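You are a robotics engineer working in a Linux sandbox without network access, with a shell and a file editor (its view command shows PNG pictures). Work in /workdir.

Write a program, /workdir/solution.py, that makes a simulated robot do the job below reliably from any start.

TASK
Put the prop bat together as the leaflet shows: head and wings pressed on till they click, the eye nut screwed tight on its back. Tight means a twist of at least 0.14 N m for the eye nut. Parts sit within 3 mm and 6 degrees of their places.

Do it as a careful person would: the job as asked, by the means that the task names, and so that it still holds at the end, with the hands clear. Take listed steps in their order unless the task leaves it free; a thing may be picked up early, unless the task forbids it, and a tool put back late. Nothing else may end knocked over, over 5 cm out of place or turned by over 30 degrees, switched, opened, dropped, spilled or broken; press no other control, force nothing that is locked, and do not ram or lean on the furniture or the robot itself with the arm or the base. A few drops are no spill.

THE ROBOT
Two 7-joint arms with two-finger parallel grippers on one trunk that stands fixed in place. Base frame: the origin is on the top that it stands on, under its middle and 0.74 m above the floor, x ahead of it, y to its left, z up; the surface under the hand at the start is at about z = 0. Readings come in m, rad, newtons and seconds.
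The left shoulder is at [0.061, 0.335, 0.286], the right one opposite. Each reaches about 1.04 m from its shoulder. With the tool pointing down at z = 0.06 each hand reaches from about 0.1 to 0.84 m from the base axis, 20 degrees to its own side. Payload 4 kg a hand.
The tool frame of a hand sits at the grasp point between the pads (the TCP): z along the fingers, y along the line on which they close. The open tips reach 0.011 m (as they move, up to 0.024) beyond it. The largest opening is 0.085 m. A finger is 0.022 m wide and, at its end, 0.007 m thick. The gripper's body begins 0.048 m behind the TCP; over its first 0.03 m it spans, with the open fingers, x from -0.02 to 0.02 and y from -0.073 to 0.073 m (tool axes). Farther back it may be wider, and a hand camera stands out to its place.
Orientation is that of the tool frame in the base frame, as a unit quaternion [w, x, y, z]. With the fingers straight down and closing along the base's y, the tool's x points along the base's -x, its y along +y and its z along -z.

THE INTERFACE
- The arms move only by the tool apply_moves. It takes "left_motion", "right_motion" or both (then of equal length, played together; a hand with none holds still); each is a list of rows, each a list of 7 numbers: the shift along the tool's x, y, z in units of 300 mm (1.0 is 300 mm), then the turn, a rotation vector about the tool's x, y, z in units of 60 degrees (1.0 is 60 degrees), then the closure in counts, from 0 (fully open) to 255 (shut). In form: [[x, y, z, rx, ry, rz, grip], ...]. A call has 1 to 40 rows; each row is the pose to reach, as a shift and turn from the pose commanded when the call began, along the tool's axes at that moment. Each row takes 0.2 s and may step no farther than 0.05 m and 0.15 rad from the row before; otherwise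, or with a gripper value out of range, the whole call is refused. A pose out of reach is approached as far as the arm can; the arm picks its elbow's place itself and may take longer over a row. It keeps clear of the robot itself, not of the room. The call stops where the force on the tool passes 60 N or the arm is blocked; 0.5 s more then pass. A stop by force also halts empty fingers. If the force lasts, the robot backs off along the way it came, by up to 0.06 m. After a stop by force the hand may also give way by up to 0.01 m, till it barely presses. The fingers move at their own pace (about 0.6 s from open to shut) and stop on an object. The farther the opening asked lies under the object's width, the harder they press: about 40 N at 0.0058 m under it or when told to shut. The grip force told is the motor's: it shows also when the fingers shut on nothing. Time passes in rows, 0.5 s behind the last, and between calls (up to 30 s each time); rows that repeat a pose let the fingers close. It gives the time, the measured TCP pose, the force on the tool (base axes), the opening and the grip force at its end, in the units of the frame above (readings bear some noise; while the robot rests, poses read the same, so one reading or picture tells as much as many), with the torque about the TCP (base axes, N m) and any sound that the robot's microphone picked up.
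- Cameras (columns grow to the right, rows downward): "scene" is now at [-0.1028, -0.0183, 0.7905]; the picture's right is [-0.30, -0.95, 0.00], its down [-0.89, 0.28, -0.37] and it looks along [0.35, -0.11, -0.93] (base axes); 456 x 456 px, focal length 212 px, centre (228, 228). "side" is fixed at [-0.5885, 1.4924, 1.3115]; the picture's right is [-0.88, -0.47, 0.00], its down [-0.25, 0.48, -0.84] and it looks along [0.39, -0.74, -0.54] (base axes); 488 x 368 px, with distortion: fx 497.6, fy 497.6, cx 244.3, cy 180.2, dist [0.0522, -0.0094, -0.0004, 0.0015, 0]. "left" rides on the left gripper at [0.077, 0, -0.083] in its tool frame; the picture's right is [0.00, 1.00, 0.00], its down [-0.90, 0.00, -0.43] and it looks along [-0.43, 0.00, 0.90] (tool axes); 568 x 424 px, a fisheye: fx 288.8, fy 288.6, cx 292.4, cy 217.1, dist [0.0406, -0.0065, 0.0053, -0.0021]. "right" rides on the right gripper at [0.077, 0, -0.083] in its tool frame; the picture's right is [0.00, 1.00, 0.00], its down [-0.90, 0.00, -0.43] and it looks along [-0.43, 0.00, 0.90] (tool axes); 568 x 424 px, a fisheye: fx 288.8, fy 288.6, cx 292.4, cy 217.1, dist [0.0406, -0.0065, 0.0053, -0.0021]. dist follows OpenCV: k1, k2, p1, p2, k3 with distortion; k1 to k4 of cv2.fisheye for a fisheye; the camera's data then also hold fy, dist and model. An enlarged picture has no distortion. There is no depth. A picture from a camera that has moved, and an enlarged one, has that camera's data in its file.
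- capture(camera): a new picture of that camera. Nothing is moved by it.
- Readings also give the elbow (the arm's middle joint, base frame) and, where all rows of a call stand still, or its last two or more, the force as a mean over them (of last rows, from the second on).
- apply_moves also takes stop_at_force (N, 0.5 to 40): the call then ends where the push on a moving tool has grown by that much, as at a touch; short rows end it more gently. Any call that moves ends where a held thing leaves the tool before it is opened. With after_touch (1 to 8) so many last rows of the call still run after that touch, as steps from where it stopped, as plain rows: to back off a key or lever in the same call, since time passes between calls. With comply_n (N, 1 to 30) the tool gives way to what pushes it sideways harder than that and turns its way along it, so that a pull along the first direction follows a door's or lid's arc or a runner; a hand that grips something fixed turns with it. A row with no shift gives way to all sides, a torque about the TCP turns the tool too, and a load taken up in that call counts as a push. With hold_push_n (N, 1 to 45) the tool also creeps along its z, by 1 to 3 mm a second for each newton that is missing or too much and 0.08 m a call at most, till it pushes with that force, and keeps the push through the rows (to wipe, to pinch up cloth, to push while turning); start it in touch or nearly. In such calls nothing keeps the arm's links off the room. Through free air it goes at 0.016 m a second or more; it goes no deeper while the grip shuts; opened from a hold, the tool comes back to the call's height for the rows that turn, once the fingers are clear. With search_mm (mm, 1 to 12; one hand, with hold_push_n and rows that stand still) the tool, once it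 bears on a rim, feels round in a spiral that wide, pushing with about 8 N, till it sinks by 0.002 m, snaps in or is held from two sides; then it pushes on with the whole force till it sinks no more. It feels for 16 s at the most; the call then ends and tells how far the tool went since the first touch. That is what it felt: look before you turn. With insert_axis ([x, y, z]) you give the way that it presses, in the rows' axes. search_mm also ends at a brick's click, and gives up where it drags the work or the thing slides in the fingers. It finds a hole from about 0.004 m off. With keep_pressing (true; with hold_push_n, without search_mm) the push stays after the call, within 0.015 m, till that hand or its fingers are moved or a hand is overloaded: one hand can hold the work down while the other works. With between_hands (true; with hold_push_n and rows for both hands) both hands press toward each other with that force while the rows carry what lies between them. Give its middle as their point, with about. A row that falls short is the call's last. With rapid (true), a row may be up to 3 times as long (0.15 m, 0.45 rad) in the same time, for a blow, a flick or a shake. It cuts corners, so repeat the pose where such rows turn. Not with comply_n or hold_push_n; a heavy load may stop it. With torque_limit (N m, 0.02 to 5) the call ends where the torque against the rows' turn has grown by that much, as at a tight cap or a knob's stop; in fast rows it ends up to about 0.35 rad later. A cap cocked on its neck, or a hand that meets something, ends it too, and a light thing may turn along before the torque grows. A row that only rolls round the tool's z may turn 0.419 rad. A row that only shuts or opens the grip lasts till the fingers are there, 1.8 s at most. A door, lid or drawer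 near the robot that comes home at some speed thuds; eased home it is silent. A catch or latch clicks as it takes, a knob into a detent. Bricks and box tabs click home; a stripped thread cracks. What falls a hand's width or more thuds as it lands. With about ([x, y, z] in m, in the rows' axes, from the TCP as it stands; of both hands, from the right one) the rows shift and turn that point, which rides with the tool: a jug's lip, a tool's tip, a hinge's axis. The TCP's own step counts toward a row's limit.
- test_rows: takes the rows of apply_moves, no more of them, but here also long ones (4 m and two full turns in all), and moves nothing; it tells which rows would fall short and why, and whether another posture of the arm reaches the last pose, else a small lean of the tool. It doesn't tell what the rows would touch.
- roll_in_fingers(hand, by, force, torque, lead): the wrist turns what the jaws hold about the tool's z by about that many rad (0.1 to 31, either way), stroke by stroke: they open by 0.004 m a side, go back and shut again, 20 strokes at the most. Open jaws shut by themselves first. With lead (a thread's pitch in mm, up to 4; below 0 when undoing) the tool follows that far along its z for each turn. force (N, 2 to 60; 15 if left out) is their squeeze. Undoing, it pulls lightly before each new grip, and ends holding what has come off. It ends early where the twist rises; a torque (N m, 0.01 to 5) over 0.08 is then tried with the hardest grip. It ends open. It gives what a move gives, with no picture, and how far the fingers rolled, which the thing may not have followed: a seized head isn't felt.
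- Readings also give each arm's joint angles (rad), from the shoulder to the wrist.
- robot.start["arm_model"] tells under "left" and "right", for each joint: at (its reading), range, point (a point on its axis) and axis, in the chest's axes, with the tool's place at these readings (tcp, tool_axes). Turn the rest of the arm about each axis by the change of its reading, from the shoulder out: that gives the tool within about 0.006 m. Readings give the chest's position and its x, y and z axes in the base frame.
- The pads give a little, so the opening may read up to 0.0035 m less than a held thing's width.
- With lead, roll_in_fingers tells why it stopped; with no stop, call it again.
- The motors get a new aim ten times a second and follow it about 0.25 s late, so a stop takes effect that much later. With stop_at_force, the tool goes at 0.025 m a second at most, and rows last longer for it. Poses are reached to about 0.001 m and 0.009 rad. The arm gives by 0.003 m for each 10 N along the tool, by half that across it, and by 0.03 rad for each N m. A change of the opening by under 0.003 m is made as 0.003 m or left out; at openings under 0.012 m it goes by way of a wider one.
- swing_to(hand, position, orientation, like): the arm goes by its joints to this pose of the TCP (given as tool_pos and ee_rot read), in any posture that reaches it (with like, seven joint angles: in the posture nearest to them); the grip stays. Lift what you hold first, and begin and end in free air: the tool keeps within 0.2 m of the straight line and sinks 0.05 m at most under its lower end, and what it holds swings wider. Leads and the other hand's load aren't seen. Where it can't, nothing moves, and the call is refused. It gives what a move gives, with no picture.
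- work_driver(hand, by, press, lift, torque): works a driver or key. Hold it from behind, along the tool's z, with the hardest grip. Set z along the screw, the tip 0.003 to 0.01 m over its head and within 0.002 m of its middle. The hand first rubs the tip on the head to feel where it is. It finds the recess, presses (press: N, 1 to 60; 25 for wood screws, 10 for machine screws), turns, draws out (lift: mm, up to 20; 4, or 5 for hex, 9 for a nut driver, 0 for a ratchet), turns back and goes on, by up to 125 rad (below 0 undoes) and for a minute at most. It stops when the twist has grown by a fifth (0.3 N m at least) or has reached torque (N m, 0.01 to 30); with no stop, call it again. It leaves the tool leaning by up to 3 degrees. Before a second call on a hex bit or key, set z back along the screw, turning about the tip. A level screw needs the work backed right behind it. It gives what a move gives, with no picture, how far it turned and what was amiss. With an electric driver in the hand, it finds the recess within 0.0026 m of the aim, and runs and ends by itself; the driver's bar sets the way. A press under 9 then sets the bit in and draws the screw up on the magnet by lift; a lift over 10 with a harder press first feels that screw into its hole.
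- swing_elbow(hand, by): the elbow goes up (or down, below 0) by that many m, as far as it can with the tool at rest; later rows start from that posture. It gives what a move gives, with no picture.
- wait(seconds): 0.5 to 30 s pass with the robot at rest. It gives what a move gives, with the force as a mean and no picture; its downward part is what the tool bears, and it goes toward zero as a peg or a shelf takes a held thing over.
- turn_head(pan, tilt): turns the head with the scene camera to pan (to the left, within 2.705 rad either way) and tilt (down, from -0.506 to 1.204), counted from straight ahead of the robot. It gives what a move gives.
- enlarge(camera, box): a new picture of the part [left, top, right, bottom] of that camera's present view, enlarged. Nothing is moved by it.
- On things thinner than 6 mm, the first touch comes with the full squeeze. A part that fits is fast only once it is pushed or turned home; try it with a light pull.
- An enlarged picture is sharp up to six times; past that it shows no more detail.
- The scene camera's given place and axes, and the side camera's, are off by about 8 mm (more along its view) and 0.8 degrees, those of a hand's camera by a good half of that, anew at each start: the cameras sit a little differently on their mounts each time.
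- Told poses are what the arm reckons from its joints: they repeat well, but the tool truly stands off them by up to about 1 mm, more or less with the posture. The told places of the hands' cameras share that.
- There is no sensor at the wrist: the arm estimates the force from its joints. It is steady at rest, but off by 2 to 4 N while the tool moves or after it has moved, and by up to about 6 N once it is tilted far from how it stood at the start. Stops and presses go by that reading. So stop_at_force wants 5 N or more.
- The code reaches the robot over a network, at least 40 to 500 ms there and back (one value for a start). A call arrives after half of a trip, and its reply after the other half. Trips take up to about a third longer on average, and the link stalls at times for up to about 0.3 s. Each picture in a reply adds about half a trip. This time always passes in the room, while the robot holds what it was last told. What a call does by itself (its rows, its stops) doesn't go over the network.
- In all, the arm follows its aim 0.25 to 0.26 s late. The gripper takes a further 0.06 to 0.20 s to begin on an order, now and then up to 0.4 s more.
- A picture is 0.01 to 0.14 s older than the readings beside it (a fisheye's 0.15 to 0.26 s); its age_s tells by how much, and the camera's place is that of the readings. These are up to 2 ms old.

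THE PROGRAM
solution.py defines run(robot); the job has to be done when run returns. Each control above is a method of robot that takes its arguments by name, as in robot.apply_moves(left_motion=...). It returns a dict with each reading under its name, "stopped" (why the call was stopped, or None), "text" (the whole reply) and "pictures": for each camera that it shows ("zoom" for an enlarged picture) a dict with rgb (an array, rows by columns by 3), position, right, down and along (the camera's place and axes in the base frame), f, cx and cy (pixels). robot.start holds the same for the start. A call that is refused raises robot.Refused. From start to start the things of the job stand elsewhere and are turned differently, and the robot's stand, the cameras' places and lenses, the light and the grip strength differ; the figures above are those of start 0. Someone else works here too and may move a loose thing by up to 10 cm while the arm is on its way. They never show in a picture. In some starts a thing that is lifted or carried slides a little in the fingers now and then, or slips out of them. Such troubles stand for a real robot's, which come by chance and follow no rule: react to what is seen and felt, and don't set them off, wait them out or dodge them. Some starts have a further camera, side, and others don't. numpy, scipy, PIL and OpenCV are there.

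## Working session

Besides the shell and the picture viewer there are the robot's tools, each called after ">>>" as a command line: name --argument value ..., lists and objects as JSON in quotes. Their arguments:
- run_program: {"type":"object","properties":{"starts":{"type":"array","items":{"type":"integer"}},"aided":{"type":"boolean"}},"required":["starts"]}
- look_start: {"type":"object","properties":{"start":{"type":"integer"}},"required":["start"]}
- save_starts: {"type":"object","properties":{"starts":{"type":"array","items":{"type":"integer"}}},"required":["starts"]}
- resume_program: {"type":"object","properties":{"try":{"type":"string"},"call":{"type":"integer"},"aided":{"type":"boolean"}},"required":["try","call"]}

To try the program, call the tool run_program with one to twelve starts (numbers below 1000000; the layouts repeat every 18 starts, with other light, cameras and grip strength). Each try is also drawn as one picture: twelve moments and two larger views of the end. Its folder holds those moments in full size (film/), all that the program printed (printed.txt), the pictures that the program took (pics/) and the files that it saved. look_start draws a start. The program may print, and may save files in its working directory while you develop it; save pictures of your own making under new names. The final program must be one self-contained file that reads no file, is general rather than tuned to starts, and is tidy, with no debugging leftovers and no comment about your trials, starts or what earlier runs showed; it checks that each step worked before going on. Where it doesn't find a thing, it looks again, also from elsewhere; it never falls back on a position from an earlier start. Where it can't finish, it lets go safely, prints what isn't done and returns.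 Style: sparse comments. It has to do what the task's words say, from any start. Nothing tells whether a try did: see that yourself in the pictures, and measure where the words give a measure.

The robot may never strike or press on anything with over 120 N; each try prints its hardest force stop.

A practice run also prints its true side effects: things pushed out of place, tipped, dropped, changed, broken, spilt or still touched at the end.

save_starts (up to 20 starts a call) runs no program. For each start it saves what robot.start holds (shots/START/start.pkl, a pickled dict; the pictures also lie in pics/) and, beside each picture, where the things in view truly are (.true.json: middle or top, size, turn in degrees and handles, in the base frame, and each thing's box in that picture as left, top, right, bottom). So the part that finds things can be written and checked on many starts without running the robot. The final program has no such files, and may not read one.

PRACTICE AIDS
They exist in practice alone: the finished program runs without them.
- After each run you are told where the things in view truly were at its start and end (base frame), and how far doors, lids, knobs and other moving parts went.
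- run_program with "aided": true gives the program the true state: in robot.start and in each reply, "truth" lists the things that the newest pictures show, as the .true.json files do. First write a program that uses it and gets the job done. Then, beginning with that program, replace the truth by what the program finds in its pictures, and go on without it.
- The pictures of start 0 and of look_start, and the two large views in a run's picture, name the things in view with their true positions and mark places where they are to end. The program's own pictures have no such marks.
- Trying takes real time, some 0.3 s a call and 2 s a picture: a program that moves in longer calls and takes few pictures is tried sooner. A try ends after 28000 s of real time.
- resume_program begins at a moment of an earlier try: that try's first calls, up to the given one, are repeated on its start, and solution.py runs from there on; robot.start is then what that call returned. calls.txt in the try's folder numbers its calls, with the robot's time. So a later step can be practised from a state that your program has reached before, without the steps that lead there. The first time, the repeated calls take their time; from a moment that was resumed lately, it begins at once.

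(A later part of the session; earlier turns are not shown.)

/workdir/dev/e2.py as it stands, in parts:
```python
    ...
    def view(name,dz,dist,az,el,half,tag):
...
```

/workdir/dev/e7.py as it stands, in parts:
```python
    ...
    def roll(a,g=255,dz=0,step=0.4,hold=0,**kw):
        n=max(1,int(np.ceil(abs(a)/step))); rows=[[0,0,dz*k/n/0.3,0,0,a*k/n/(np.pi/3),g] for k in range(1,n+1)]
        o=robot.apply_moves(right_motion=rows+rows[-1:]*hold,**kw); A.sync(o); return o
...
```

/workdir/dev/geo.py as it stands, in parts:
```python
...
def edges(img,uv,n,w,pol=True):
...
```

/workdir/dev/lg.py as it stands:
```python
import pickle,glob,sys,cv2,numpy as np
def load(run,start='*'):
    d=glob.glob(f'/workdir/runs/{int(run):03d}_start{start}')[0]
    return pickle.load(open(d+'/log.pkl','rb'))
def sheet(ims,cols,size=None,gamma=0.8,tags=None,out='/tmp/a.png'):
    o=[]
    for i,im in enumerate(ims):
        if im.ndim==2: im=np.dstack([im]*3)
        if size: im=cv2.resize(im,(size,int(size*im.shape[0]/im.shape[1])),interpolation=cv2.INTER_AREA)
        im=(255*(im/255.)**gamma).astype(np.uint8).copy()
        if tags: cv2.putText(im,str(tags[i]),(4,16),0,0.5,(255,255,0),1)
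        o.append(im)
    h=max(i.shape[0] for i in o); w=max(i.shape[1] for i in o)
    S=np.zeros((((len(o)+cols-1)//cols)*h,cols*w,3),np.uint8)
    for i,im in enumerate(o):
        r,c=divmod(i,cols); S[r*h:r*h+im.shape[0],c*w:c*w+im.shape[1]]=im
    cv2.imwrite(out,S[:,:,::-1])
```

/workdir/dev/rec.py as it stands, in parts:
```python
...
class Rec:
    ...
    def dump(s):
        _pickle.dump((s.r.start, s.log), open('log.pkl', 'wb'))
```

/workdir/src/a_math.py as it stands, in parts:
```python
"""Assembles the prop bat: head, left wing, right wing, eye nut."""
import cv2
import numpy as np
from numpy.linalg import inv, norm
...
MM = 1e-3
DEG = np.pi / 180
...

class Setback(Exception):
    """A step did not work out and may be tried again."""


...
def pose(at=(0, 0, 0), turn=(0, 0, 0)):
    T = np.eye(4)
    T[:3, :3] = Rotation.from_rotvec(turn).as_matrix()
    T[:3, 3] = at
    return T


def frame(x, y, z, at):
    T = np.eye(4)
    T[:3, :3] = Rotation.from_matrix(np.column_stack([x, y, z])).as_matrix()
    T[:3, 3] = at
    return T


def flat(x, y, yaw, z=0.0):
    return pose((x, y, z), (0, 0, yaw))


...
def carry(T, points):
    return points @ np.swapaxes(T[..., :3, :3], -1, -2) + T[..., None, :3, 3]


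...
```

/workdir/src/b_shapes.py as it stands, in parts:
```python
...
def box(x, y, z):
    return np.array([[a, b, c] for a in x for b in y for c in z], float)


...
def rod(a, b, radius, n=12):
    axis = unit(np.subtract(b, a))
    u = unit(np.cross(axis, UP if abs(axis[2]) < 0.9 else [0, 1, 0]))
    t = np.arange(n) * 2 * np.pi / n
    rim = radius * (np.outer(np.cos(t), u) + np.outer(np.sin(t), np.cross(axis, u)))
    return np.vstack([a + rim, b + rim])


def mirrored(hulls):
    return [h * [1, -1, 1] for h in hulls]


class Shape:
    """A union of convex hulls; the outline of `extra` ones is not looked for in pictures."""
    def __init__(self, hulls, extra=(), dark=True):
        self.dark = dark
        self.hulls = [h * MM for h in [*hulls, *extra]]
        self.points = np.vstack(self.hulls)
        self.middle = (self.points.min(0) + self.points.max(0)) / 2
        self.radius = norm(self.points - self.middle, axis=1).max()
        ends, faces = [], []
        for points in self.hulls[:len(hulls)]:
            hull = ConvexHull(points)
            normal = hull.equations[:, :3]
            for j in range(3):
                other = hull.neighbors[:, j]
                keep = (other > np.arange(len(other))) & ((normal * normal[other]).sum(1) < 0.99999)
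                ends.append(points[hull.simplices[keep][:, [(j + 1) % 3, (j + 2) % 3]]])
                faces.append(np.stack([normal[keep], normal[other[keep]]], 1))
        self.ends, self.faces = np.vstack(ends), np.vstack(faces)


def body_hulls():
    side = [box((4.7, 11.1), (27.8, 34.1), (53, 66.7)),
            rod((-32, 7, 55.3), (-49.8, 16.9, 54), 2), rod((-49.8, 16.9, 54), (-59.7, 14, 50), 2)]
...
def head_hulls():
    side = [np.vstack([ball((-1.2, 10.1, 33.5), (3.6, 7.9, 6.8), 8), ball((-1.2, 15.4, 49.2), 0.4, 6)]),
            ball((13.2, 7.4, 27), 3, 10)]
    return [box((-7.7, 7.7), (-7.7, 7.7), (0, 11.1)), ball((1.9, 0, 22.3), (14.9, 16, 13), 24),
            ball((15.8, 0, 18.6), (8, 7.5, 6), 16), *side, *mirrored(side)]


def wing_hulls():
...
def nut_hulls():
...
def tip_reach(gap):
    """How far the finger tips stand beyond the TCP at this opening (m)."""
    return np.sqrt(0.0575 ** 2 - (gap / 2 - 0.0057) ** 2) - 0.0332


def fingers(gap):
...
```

```bash
cd /workdir && cat > src/c_vision.py <<'EOF'


# ---------------------------------------------------------------- pictures

class Picture:
    def __init__(self, data, camera):
        self.data, self.camera = data, camera
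        self.size = data['rgb'].shape[:2]
        self.log = np.log(cv2.GaussianBlur(data['rgb'].astype(np.float32), (0, 0), 1.0) + 12)
        self.hidden = np.zeros(self.size, bool)
        self.ground = np.ones(self.size, bool)

    def project(self, points):
        return project(self.data, self.camera, points)

    def per_metre(self, point):
        return self.data['f'] / norm(point - self.camera[:3, 3])

    def cover(self, hulls, T, grow=0):
        mask = np.zeros(self.size, np.uint8)
        for hull in hulls:
            corners = np.round(self.project(carry(T, hull)).clip(-2e4, 2e4) * 16).astype(np.int32)
            cv2.fillConvexPoly(mask, cv2.convexHull(corners), 1, cv2.LINE_8, 4)
        return cv2.dilate(mask, np.ones((2 * int(grow) + 1,) * 2, np.uint8)) > 0

    def without(self, shape, T, margin=2 * MM):
        """A copy in which this shape hides what lies behind it."""
        other = copy.copy(self)
        other.hidden = self.hidden | self.cover(shape.hulls, T, 2 + margin * self.per_metre(shape.centre(T)))
        return other


def camera_of(data):
    return frame(*(data[key] for key in ('right', 'down', 'along', 'position')))


def project(lens, camera, points):
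    p = carry(inv(camera), points)
    xy = p[..., :2] / np.maximum(p[..., 2:], 1e-3)
    if lens.get('model') == 'fisheye':
        r = norm(xy, axis=-1, keepdims=True) + 1e-12
        t = np.arctan(r)
        xy = xy / r * t * np.polyval([*lens['dist'][::-1], 1], t * t)
    return xy * [lens['f'], lens.get('fy', lens['f'])] + [lens['cx'] - 0.5, lens['cy'] - 0.5]


def sample(image, uv, outside=0):
    return cv2.remap(image.astype(np.float32), np.ascontiguousarray(uv, np.float32), None, cv2.INTER_LINEAR,
                     borderMode=cv2.BORDER_CONSTANT, borderValue=(outside,) * 3)


def gradient(image):
    return np.stack([cv2.Sobel(image, cv2.CV_32F, *way) for way in ((1, 0), (0, 1))], -1) / 8


def outline(picture, shape, T, count=260):
    """Points of the shape's silhouette, their pixels and the outward directions there."""
    eye = carry(inv(T), picture.camera[None, :3, 3])[0]
    facing = np.einsum('ijk,ik->ij', shape.faces, eye - shape.ends[:, 0]) > 0
    rim = facing[:, 0] != facing[:, 1]
    ends, outward = shape.ends[rim], shape.faces[rim].sum(1)
    chord = np.diff(picture.project(carry(T, ends)), axis=1)[:, 0]
    length = norm(chord, axis=1) + 1e-9
    run = np.cumsum(length)
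    at = (np.arange(3 * count) + 0.5) * run[-1] / (3 * count)
    k = np.searchsorted(run, at)
    points = ends[k, 1] + ((run[k] - at) / length[k])[:, None] * (ends[k, 0] - ends[k, 1])
    uv = picture.project(carry(T, points))
    normal = chord[k][:, ::-1] * [1, -1] / length[k, None]
    normal *= np.sign(((picture.project(carry(T, points + 1e-4 * outward[k])) - uv) * normal).sum(1))[:, None]
    keep = sample(picture.cover(shape.hulls, T), (uv + 2 * normal)[None])[0] < 0.5
    keep[0] |= not keep.any()
    return points[keep], uv[keep], normal[keep]


def find_edges(picture, uv, normal, width, dark):
    """Offset and strength of the best edge within `width` pixels along each normal."""
    steps = np.arange(-width - 4, width + 4.01, 0.5)
    profile = sample(picture.log, uv[:, None] + steps[:, None] * normal[:, None], np.nan)
    slope = np.nan_to_num(2 * ndimage.gaussian_filter1d(profile, 2.0, axis=1, order=1))
    light = slope.mean(-1)
    colour = ((slope - light[..., None]) ** 2).sum(-1)
    strength = np.sqrt(light ** 2 + 9 * colour) * (np.where(light > 0, 1, 0.25) if dark else 1)
    peak = (strength >= np.roll(strength, 1, 1)) & (strength >= np.roll(strength, -1, 1)) & (abs(steps) <= width)
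    score = strength * peak * np.exp(-0.75 * (steps / width) ** 2)
    k, row = score.argmax(1).clip(1, len(steps) - 2), np.arange(len(uv))
    a, b, c = (strength[row, k + j] for j in (-1, 0, 1))
    return steps[k] + (0.25 * (a - c) / np.minimum(a - 2 * b + c, -1e-9)).clip(-0.5, 0.5), b * (score.max(1) > 0)


def fit(sights, T, doubt, widths=(4, 4, 2.5, 2.5, 1.5, 1, 1, 0.6, 0.6), pivot=None):
    """Fits the pose T to the outlines in (picture, shape) pairs, looking `widths` mm to either side in turn.
    `doubt` says how far T may be off along and about the pivot's axes (mm, degrees)."""
    pivot = pose(sights[0][1].centre(T)) if pivot is None else pivot
    first, state = inv(pivot) @ T, np.zeros(6)
    for width in widths:
        H = np.diag(1 / np.square(np.multiply(doubt, [MM] * 3 + [DEG] * 3)))
        g = -H @ state
        matched = seen = total = 0
        for picture, shape in sights:
            points, uv, normal = outline(picture, shape, T)
            total += len(uv)
            free = sample(picture.hidden, uv[None], 1)[0] < 0.5
            if free.sum() < 8:
                continue
            points, uv, normal = points[free], uv[free], normal[free]
            scale = picture.per_metre(carry(T, points).mean(0))
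            pixels = max(2.5, width * MM * scale)
            offset, strength = find_edges(picture, uv, normal, pixels, shape.dark)
            moved = [pivot @ pose(s[:3], s[3:]) @ first for s in state + 1e-5 * np.eye(6)]
            J = ((picture.project(carry(np.array(moved), points)) - uv) * normal).sum(-1).T / 1e-5
            weight = np.minimum(strength / 0.03, 1) / (1 + (offset / (0.3 * pixels)) ** 2)
            weight /= 12 * (0.08 * MM * scale + 0.2) ** 2
            H += J.T @ (J * weight[:, None])
            g += J.T @ (weight * offset)
            matched += np.sum((abs(offset) < 0.4 * MM * scale + 0.6) & (strength > 0.02))
            seen += len(uv)
        state += np.linalg.solve(H, g)
        T = pivot @ pose(state[:3], state[3:]) @ first
    return Fit(T, matched / max(seen, 1), seen / total)


def search(picture, shape, rests, centre, reach):
    """Matches the shape's outline in each rest and heading within `reach` of a place on the table.
    Gives the best score (0 to 1) and pose of each rest."""
    cell = shape.radius / 22
    n, margin, sectors = int(reach / cell) + 1, 36, 16
    ticks = np.arange(-n - margin, n + margin + 1) * cell
    eye = picture.camera[:3, 3]

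    def gather(images, places):
        places = np.round(places).astype(int).clip(-margin, margin) + margin
        return sum(im[v:v + 2 * n + 1, u:u + 2 * n + 1] for im, (u, v) in zip(images, places)) / len(places)

    found = []
    for rest in rests:
        middle = shape.centre(rest)
        origin = np.r_[centre[:2], middle[2]]
        uv = picture.project(origin + np.stack([*np.meshgrid(ticks, ticks), np.zeros((len(ticks),) * 2)], -1))
        blurred = cv2.GaussianBlur(picture.log.mean(-1), (0, 0), 0.3 + 0.4 * cell * picture.per_metre(origin))
        slope = np.nan_to_num(gradient(sample(blurred, uv, np.nan)))
        size = norm(slope, axis=-1)
        weight = np.clip((size - 0.012) / 0.03, 0, 1) * (sample(picture.hidden, uv, 1) < 0.5)
        ground = sample(picture.ground, uv)
        answers = []
        for angle in np.arange(sectors) * 2 * np.pi / sectors:
            agree = slope @ np.float32([np.cos(angle), np.sin(angle)]) / (size + 1e-6)
            agree = (agree.clip(0) if shape.dark else agree) ** 6 * weight
            answers.append(cv2.GaussianBlur(cv2.dilate(agree, np.ones((3, 3))), (0, 0), 0.8))
        to_pixels = (picture.project(origin + cell * np.eye(3)[:2]) - picture.project(origin[None])).T
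        best = 0.0, None
        for yaw in np.arange(0, 360, 8) * DEG:
            T = flat(*centre[:2], yaw) @ flat(*-middle[:2], 0) @ rest
            points, _, normal = outline(picture, shape, T, 50)
            ray = carry(T, points) - eye
            at = (eye + ray * (middle[2] - eye[2]) / ray[:, 2:] - origin)[:, :2] / cell
            normal = normal @ to_pixels
            normal /= norm(normal, axis=1, keepdims=True) + 1e-12
            sector = np.round(np.arctan2(normal[:, 1], normal[:, 0]) * sectors / (2 * np.pi)).astype(int) % sectors
            around = (at * 1.15 + 6 * MM / cell * normal)[::3]
            score = gather([answers[s] for s in sector], at) * gather([ground] * len(around), around).clip(0, 0.4) / 0.4
            v, u = np.unravel_index(score.argmax(), score.shape)
            if score[v, u] > best[0] and len(points) > 15:
                best = float(score[v, u]), pose(((u - n) * cell, (v - n) * cell, 0)) @ T
        found.append(best)
    return found


def smooth_patches(picture):
    """Labels the patches without edges. Gives the labels, and each patch's area, lightness and warmth."""
    light = picture.log.mean(-1)
    colour = cv2.GaussianBlur(picture.log - light[..., None], (0, 0), 1.2)
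    smooth = (gradient(light) ** 2).sum(-1) + 4 * (gradient(colour) ** 2).sum((-1, -2)) < 0.028 ** 2
    labels = ndimage.label(ndimage.binary_opening(smooth & ~picture.hidden, np.ones((5, 5))))[0]
    area = np.bincount(labels.ravel())
    tints = [np.bincount(labels.ravel(), v.ravel()) / area for v in (light, colour[..., 0] - colour[..., 2])]
    area[0] = 0
    return labels, area, np.column_stack(tints)


def bare_table(picture, tint):
    """The pixels that show the table top of this tint, or the blue tape on it."""
    labels, area, tints = smooth_patches(picture)
    table = ((abs(tints - tint) < [0.25, 0.028]).all(1) & (area > 60))[labels]
    tape = (picture.log[..., 0] - picture.log[..., 2] < tint[1] - 0.22) & (picture.log.mean(-1) > tint[0] - 0.4)
    return (table | ndimage.binary_dilation(tape, np.ones((9, 9)))) & ~picture.hidden
EOF
python - <<'EOF'
s=open('/workdir/src/a_math.py').read()
s=s.replace('''import cv2
import numpy''','''import copy
from collections import namedtuple

import cv2
import numpy''')
s=s.replace('''

class Setback''','''
Fit = namedtuple('Fit', 'pose matched seen')
Grasp = namedtuple('Grasp', 'pose width opening mounts cost')


class Setback''')
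open('/workdir/src/a_math.py','w').write(s)
s=open('/workdir/src/b_shapes.py').read()
s=s.replace('''        self.ends, self.faces = np.vstack(ends), np.vstack(faces)
''','''        self.ends, self.faces = np.vstack(ends), np.vstack(faces)

    def centre(self, T):
        return carry(T, self.middle[None])[0]
''')
open('/workdir/src/b_shapes.py','w').write(s)
EOF
cat > src/d_room.py <<'EOF'


# ---------------------------------------------------------------- the table as a map of heights

CELL, CORNER, CELLS = 5 * MM, np.array([-0.25, -1.1]), (230, 440)
GRID = CORNER + CELL * np.indices(CELLS).transpose(1, 2, 0)


def lookup(layer, points):
    i = np.round((points[..., :2] - CORNER) / CELL).astype(int).clip(0, np.subtract(CELLS, 1))
    return layer[i[..., 0], i[..., 1]]


def footprint(points):
    mask = np.zeros(CELLS, np.uint8)
    corners = np.round((points[:, 1::-1] - CORNER[::-1]) / CELL * 16).astype(np.int32)
    return cv2.fillConvexPoly(mask, cv2.convexHull(corners), 1, cv2.LINE_8, 4) > 0


def widened(layer, cells):
    return cv2.dilate(layer.astype(np.float32), cv2.getStructuringElement(cv2.MORPH_ELLIPSE, (2 * cells + 1,) * 2))


def with_hulls(heights, hulls, T=np.eye(4)):
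    for points in hulls:
        points = carry(T, points)
        heights = np.maximum(heights, footprint(points) * points[:, 2].max())
    return heights


def carve(views, fixed):
    """Whatever no view saw the table through is taken for an obstacle.
    Gives the heights and the cells where things may be set down."""
    def seen_through(z):
        points = np.dstack([GRID, np.full(CELLS, z)])
        return np.any([sample(view.ground, view.project(points)) > 0.5 for view in views], 0)

    bare = seen_through(0)
    solid = ndimage.binary_opening(~bare, np.ones((3, 3)))
    top = GRID[ndimage.binary_opening(bare, np.ones((7, 7)))]
    table = ndimage.binary_erosion(footprint(np.vstack([top, top + [1, 0]])), np.ones((7, 7)), border_value=1)
    solid &= table
    heights = np.zeros(CELLS)
    for z in np.arange(1, 15) * 0.02:
        heights[solid] = z
        solid &= ~seen_through(z)
    heights = with_hulls(heights, fixed)
    return heights, table & (heights == 0)


class Obstacles:
    """Says how near sets of points come to the things on the table: 0 is clear, infinite is a clash."""

    def __init__(self, heights):
        self.tight, self.near, self.far = widened(heights, 1), widened(heights, 2), widened(heights, 5)

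    def cost(self, T, points, slack=6 * MM, tight=False):
        p = carry(T, points)
        z = np.maximum(p[..., 2], 1e-4) if slack == 0 else p[..., 2] - slack
        clash = (lookup(self.tight if tight else self.near, p) > z).any(-1)
        return np.where(clash, np.inf, 0.25 * (lookup(self.far, p) > z).any(-1))

    def hand_cost(self, T, opening):
        tips, rest = hand_points(opening)
        return self.cost(T, tips, 0, tight=True) + self.cost(T, rest)
EOF
cat >> src/b_shapes.py <<'EOF'


def hand_points(gap):
    """Points on the finger tips, and on the rest of the hand up to the wrist (m)."""
    h, t = gap / 2 / MM, tip_reach(gap) / MM
    tips = box((-11, 0, 11), (-h - 12, -h, h, h + 12), (t, t - 18))
    rest = [box((-14, 14), (-h - 17, h + 17), (t - 30,)), box((-14, 14), (-h - 33, h + 33), (t - 40,)),
            box((-20, 20), (-70, -35, 0, 35, 70), (-65,)), box((62, 98), (-22, 22), (-78, -115)),
            box((80,), (-45, 0, 45), (-140, -165)), box((-55,), (-25, 25), (-80, -120)),
            rod((0, 0, -100), (0, 0, -150), 47, 8), rod((0, 0, -200), (0, 0, -250), 48, 8),
            rod((0, 0, -295), (0, 0, -340), 55, 8)]
    return tips * MM, np.vstack(rest) * MM
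EOF
cat > dev/ns.py <<'EOF'
import sys,glob
sys.path.insert(0,'/workdir/dev')
from lg import *
for _f in sorted(glob.glob('/workdir/src/*.py')): exec(compile(open(_f).read(),_f,'exec'))
np.set_printoptions(precision=2,suppress=True,linewidth=200)
def toolpose(o,side):
    w,x,y,z=o[side+'_ee_rot']; return pose(o[side+'_tool_pos'],Rotation.from_quat([x,y,z,w]).as_rotvec())
def shots(run,start):
    st,L=load(run,start); last=st; out=[]
    for n,kw,o in L:
        if 'left_tool_pos' in o: last=o
        if n in('capture','enlarge'):
            s=kw['camera']; out.append(dict(kind=n,side=s,box=kw.get('box'),data=list(o['pictures'].values())[0],tool=toolpose(last,s),gap=last[s+'_finger_gap'],truth=o.get('truth')))
    return st,out
MID={'bat head':[5.3,0,24.7],'eye nut':[0,0,18.7],'bat body':[-1.6,0,42],'left bat wing':[-4.3,63.5,7.7],'right bat wing':[-4.3,-63.5,7.7]}
def truepose(t):
    T=flat(0,0,t['yaw']*DEG)@pose(turn=(t['tilt']*DEG,0,0)); T[:3,3]=np.array(t['centre'])-T[:3,:3]@MID[t['name']]*MM; return T
def draw(pic,shape,T,im=None,col=(0,255,0)):
    im=pic.data['rgb'].copy() if im is None else im
    for u in outline(pic,shape,T)[1]:
        x,y=np.round(u).astype(int)
        if 0<=y<im.shape[0] and 0<=x<im.shape[1]: im[y:y+1+(im.shape[0]>450),x:x+1+(im.shape[0]>450)]=col if not pic.hidden[y,x] else (255,0,0)
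    return im
def mapim(h,floor=None):
    im=cv2.applyColorMap(np.clip(h/0.3*255,0,255).astype(np.uint8),cv2.COLORMAP_JET)[:,:,::-1].copy(); im[h==0]=(90,90,90)
    if floor is not None: im[floor&(h==0)]=230
    return np.ascontiguousarray(im[::-1,::-1])
RUNS=[(17,18)]+[(18,s) for s in (19,20,21,22,23,24,25,26,27,30,31,32)]
EOF
cat > dev/t9.py <<'EOF'
from ns import *
import time
_,data=pickle.load(open('dev/he.pkl','rb'))
SH={'bat body':Shape(body_hulls(),[rod((0,0,0),(0,0,12),48,24)]),'bat head':Shape(head_hulls()),'eye nut':Shape(nut_hulls(),dark=False),'left bat wing':Shape(wing_hulls()),'right bat wing':Shape(mirrored(wing_hulls()))}
ims=[]; OUT={}
for run,s in RUNS:
  st,S=shots(run,s); Z=[z for z in S if z['kind']=='capture']
  TT={}
  for z in S:
      for t in z['truth'] or []: TT[t['name']+('' if t['name'] in MID else str(t['centre']))]=t
  P=[]
  for z in Z:
    p=Picture(z['data'],camera_of(z['data'])@data[s,z['side']][1]); p=p.without(fingers(z['gap']),z['tool'],4*MM); P.append(p)
  for i,p in enumerate(P):
    lab,area,m=smooth_patches(P[2 if i<4 else 7]); p.ground=bare_table(p,m[area.argmax()])
    for n,sh in SH.items(): T=truepose(TT[n]); p.ground|=p.cover(sh.hulls,T,4+0.008*p.per_metre(sh.centre(T)))&~p.hidden
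  t0=time.time(); h,fl=carve(P,[]); im=mapim(h,fl); OUT[s]=(h,fl,{n:truepose(TT[n]) for n in SH})
  px=lambda p:np.round(np.c_[CELLS[1]-1-(p[:,1]-CORNER[1])/CELL,CELLS[0]-1-(p[:,0]-CORNER[0])/CELL]).astype(np.int32)
  for n,t in TT.items():
    if n in SH: cv2.polylines(im,[cv2.convexHull(px(carry(truepose(t),SH[n].points)))],True,(0,160,0))
    else:
        a,b,_=np.array(t['size'])/2; cv2.polylines(im,[px(carry(flat(*t['centre'][:2],t['yaw']*DEG),np.array([[a,b,0],[a,-b,0],[-a,-b,0],[-a,b,0]])))],True,(255,0,255))
  ims.append(im[30:200,30:410])
print(time.time()-t0); pickle.dump(OUT,open('dev/maps.pkl','wb'))
sheet(ims[:12],3,560,gamma=1,tags=[s for _,s in RUNS])
EOF
python dev/t9.py
```

```text
0.8504147529602051
```

View /tmp/a.png

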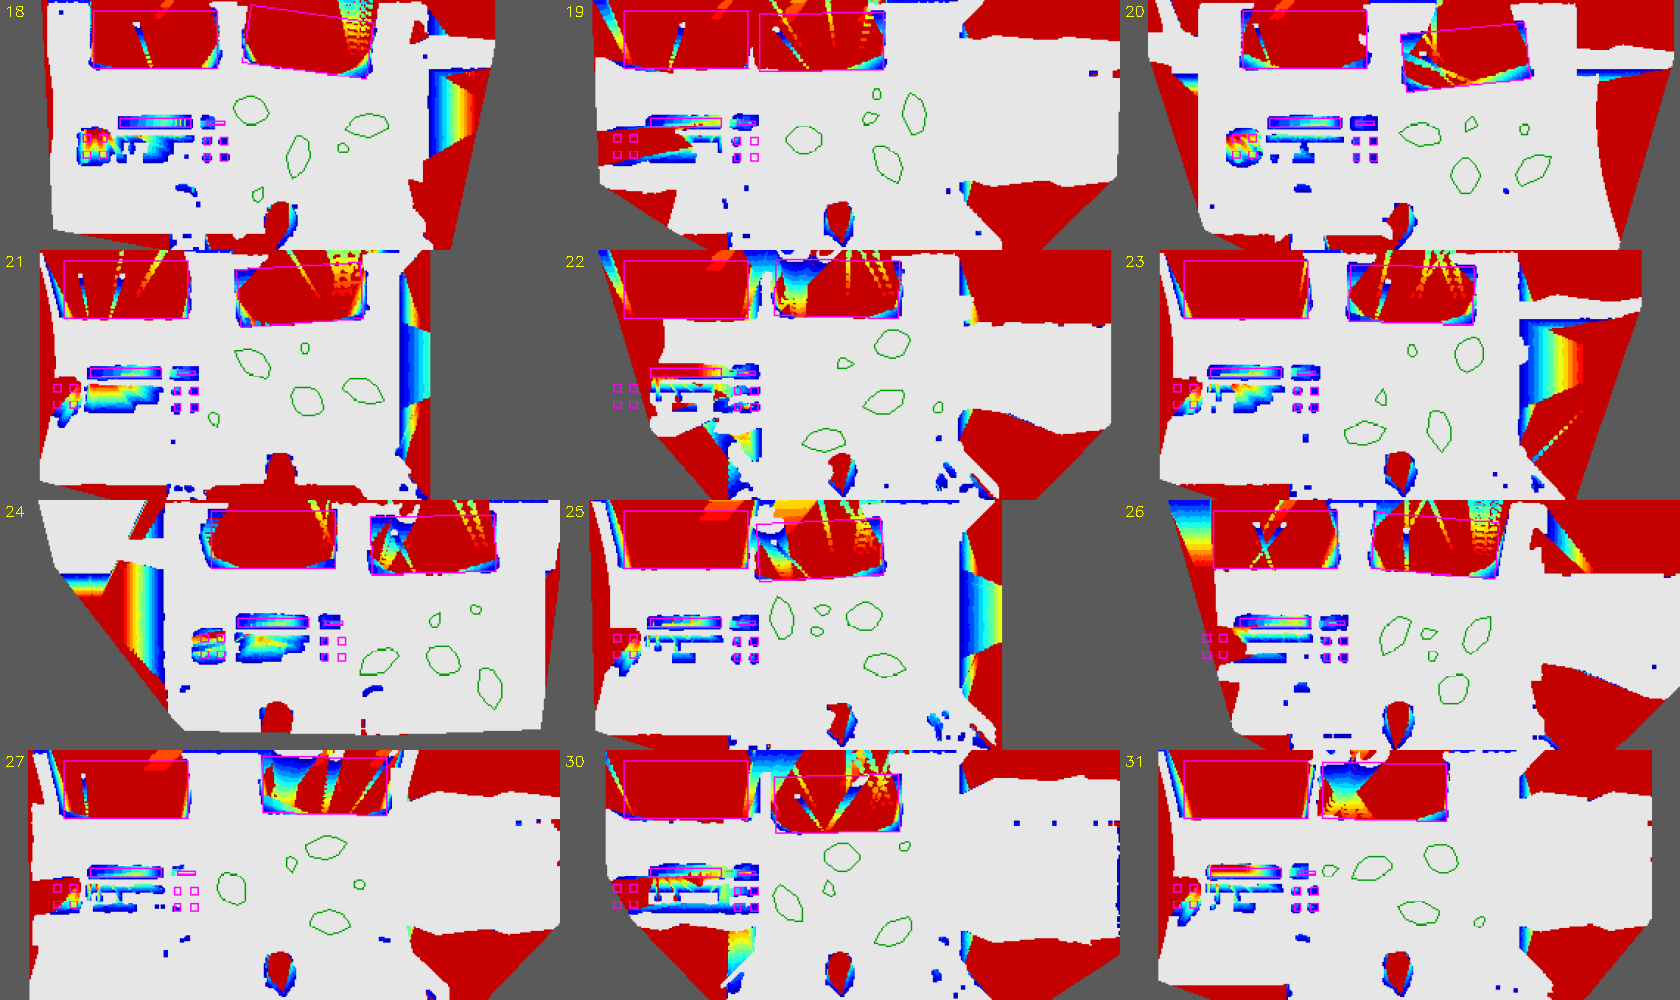

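```bash
cd /workdir && cat > dev/t10.py <<'EOF'
from ns import *
for run,s in RUNS[1:4]+RUNS[9:10]:
  st,S=shots(run,s); Z=[z for z in S if z['kind']=='capture']; out=[]
  for z in Z:
    p=Picture(z['data'],camera_of(z['data'])).without(fingers(z['gap']),z['tool'],6*MM)
    g=GRID[(GRID[...,0]>0.1)&(GRID[...,0]<0.42)&(abs(GRID[...,1]+0.1)<0.3)]; uv=p.project(np.c_[g,0*g[:,0]])[None]
    ok=sample(p.hidden,uv,1)[0]<0.5; c=sample(p.log,uv)[0][ok]
    out.append(f'{np.median(c.mean(1)):.2f}/{np.median(c[:,0]-c[:,2]):+.3f}' if ok.sum()>50 else '-')
  print(s,*out)
ims=[]
for s in (19,27):
  st,S=shots(18,s); Z=[z for z in S if z['kind']=='capture']
  for z in (Z[0],Z[3],Z[5]):
    p=Picture(z['data'],camera_of(z['data'])); w=cv2.GaussianBlur(p.log[...,0]-p.log[...,2],(0,0),1.5); w=w-np.percentile(w,30)
    ims.append(cv2.applyColorMap(np.clip(128+w*1200,0,255).astype(np.uint8),cv2.COLORMAP_JET)[:,:,::-1])
sheet(ims,3,480,gamma=1)
EOF
python dev/t10.py
```

```text
19 5.05/-0.061 4.89/-0.062 4.96/-0.061 4.91/-0.065 4.79/-0.022 4.78/-0.019 4.80/-0.020 4.79/-0.018
20 4.92/+0.007 5.07/+0.007 4.93/+0.010 5.08/+0.010 5.09/+0.100 4.97/+0.104 4.95/+0.105 4.89/+0.109
21 5.17/-0.083 5.25/-0.085 5.23/-0.086 5.21/-0.087 5.00/-0.260 5.02/-0.257 5.01/-0.257 4.98/-0.256
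27 5.25/-0.027 5.27/-0.028 5.22/-0.028 5.32/-0.029 5.09/-0.073 5.09/-0.071 5.10/-0.072 5.05/-0.072
```

View /tmp/a.png

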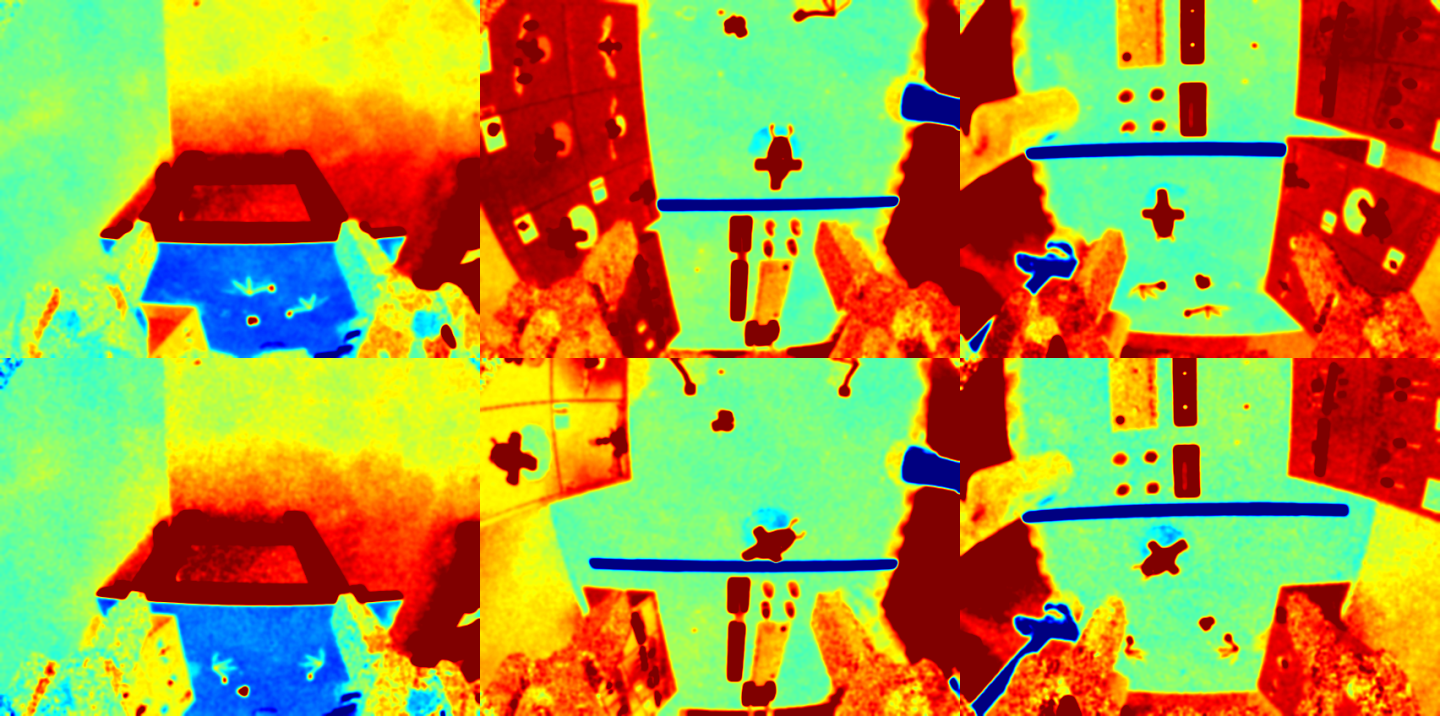

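```bash
cd /workdir && python - <<'EOF'
s=open('/workdir/src/c_vision.py').read()
s=s[:s.index('def smooth_patches')]+'''def warmth(picture):
    return cv2.GaussianBlur(picture.log[..., 0] - picture.log[..., 2], (0, 0), 1.3)


def bare_table(picture, tint):
    """The pixels that show the table top, which has this warmth, or the blue tape on it."""
    off, light = warmth(picture) - tint, picture.log.mean(-1)
    table = (abs(off) < 0.025) & ~picture.hidden
    if table.sum() < 500:
        return np.zeros(picture.size, bool)
    usual = abs(light - np.median(light[table]) + 0.08) < 0.32
    tape = ndimage.binary_opening((off < -0.2) & usual, np.ones((3, 3)))
    labels = ndimage.label(table & usual | ndimage.binary_dilation(tape, np.ones((9, 9))) & ~picture.hidden)[0]
    return (labels > 0) & (np.bincount(labels.ravel()) > 1200)[labels]
'''
open('/workdir/src/c_vision.py','w').write(s)
s=open('/workdir/src/d_room.py').read()
a=s.index('def carve'); b=s.index('class Obstacles')
s=s[:a]+'''def carve(views):
    """Takes for an obstacle whatever the views did not see the table through.
    Gives the heights and the cells that show bare table."""
    def votes(z, masks):
        points = np.dstack([GRID, np.full(CELLS, z)])
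        return np.sum([sample(mask, view.project(points)) > 0.5 for view, mask in zip(views, masks)], 0)

    grounds = [view.ground for view in views]
    bare = votes(0, grounds) >= np.maximum(0.5 * votes(0, [~view.hidden for view in views]), 1)
    top = GRID[ndimage.binary_opening(bare, np.ones((7, 7)))]
    table = ndimage.binary_erosion(footprint(np.vstack([top, top + [1, 0]])), np.ones((7, 7)), border_value=1)
    solid = ndimage.binary_opening(~bare & table, np.ones((3, 3)))
    heights = solid * 0.09
    grounds = [ndimage.binary_erosion(mask, np.ones((5, 5))) for mask in grounds]
    for z in np.arange(0.09, 0.27, 0.02):
        solid &= votes(z, grounds) == 0
        heights[solid] = z + 0.02
    return heights, table & (heights == 0)


'''+s[b:]
open('/workdir/src/d_room.py','w').write(s)
s=open('/workdir/dev/t9.py').read()
s=s.replace("lab,area,m=smooth_patches(P[2 if i<4 else 7]); p.ground=bare_table(p,m[area.argmax()])","q=P[2 if i<4 else 7]; p.ground=bare_table(p,np.median(warmth(q)[20:240,200:400]))").replace("carve(P,[])","carve(P)")
open('/workdir/dev/t9.py','w').write(s)
EOF
python dev/t9.py
```

```text
0.6395180225372314
```

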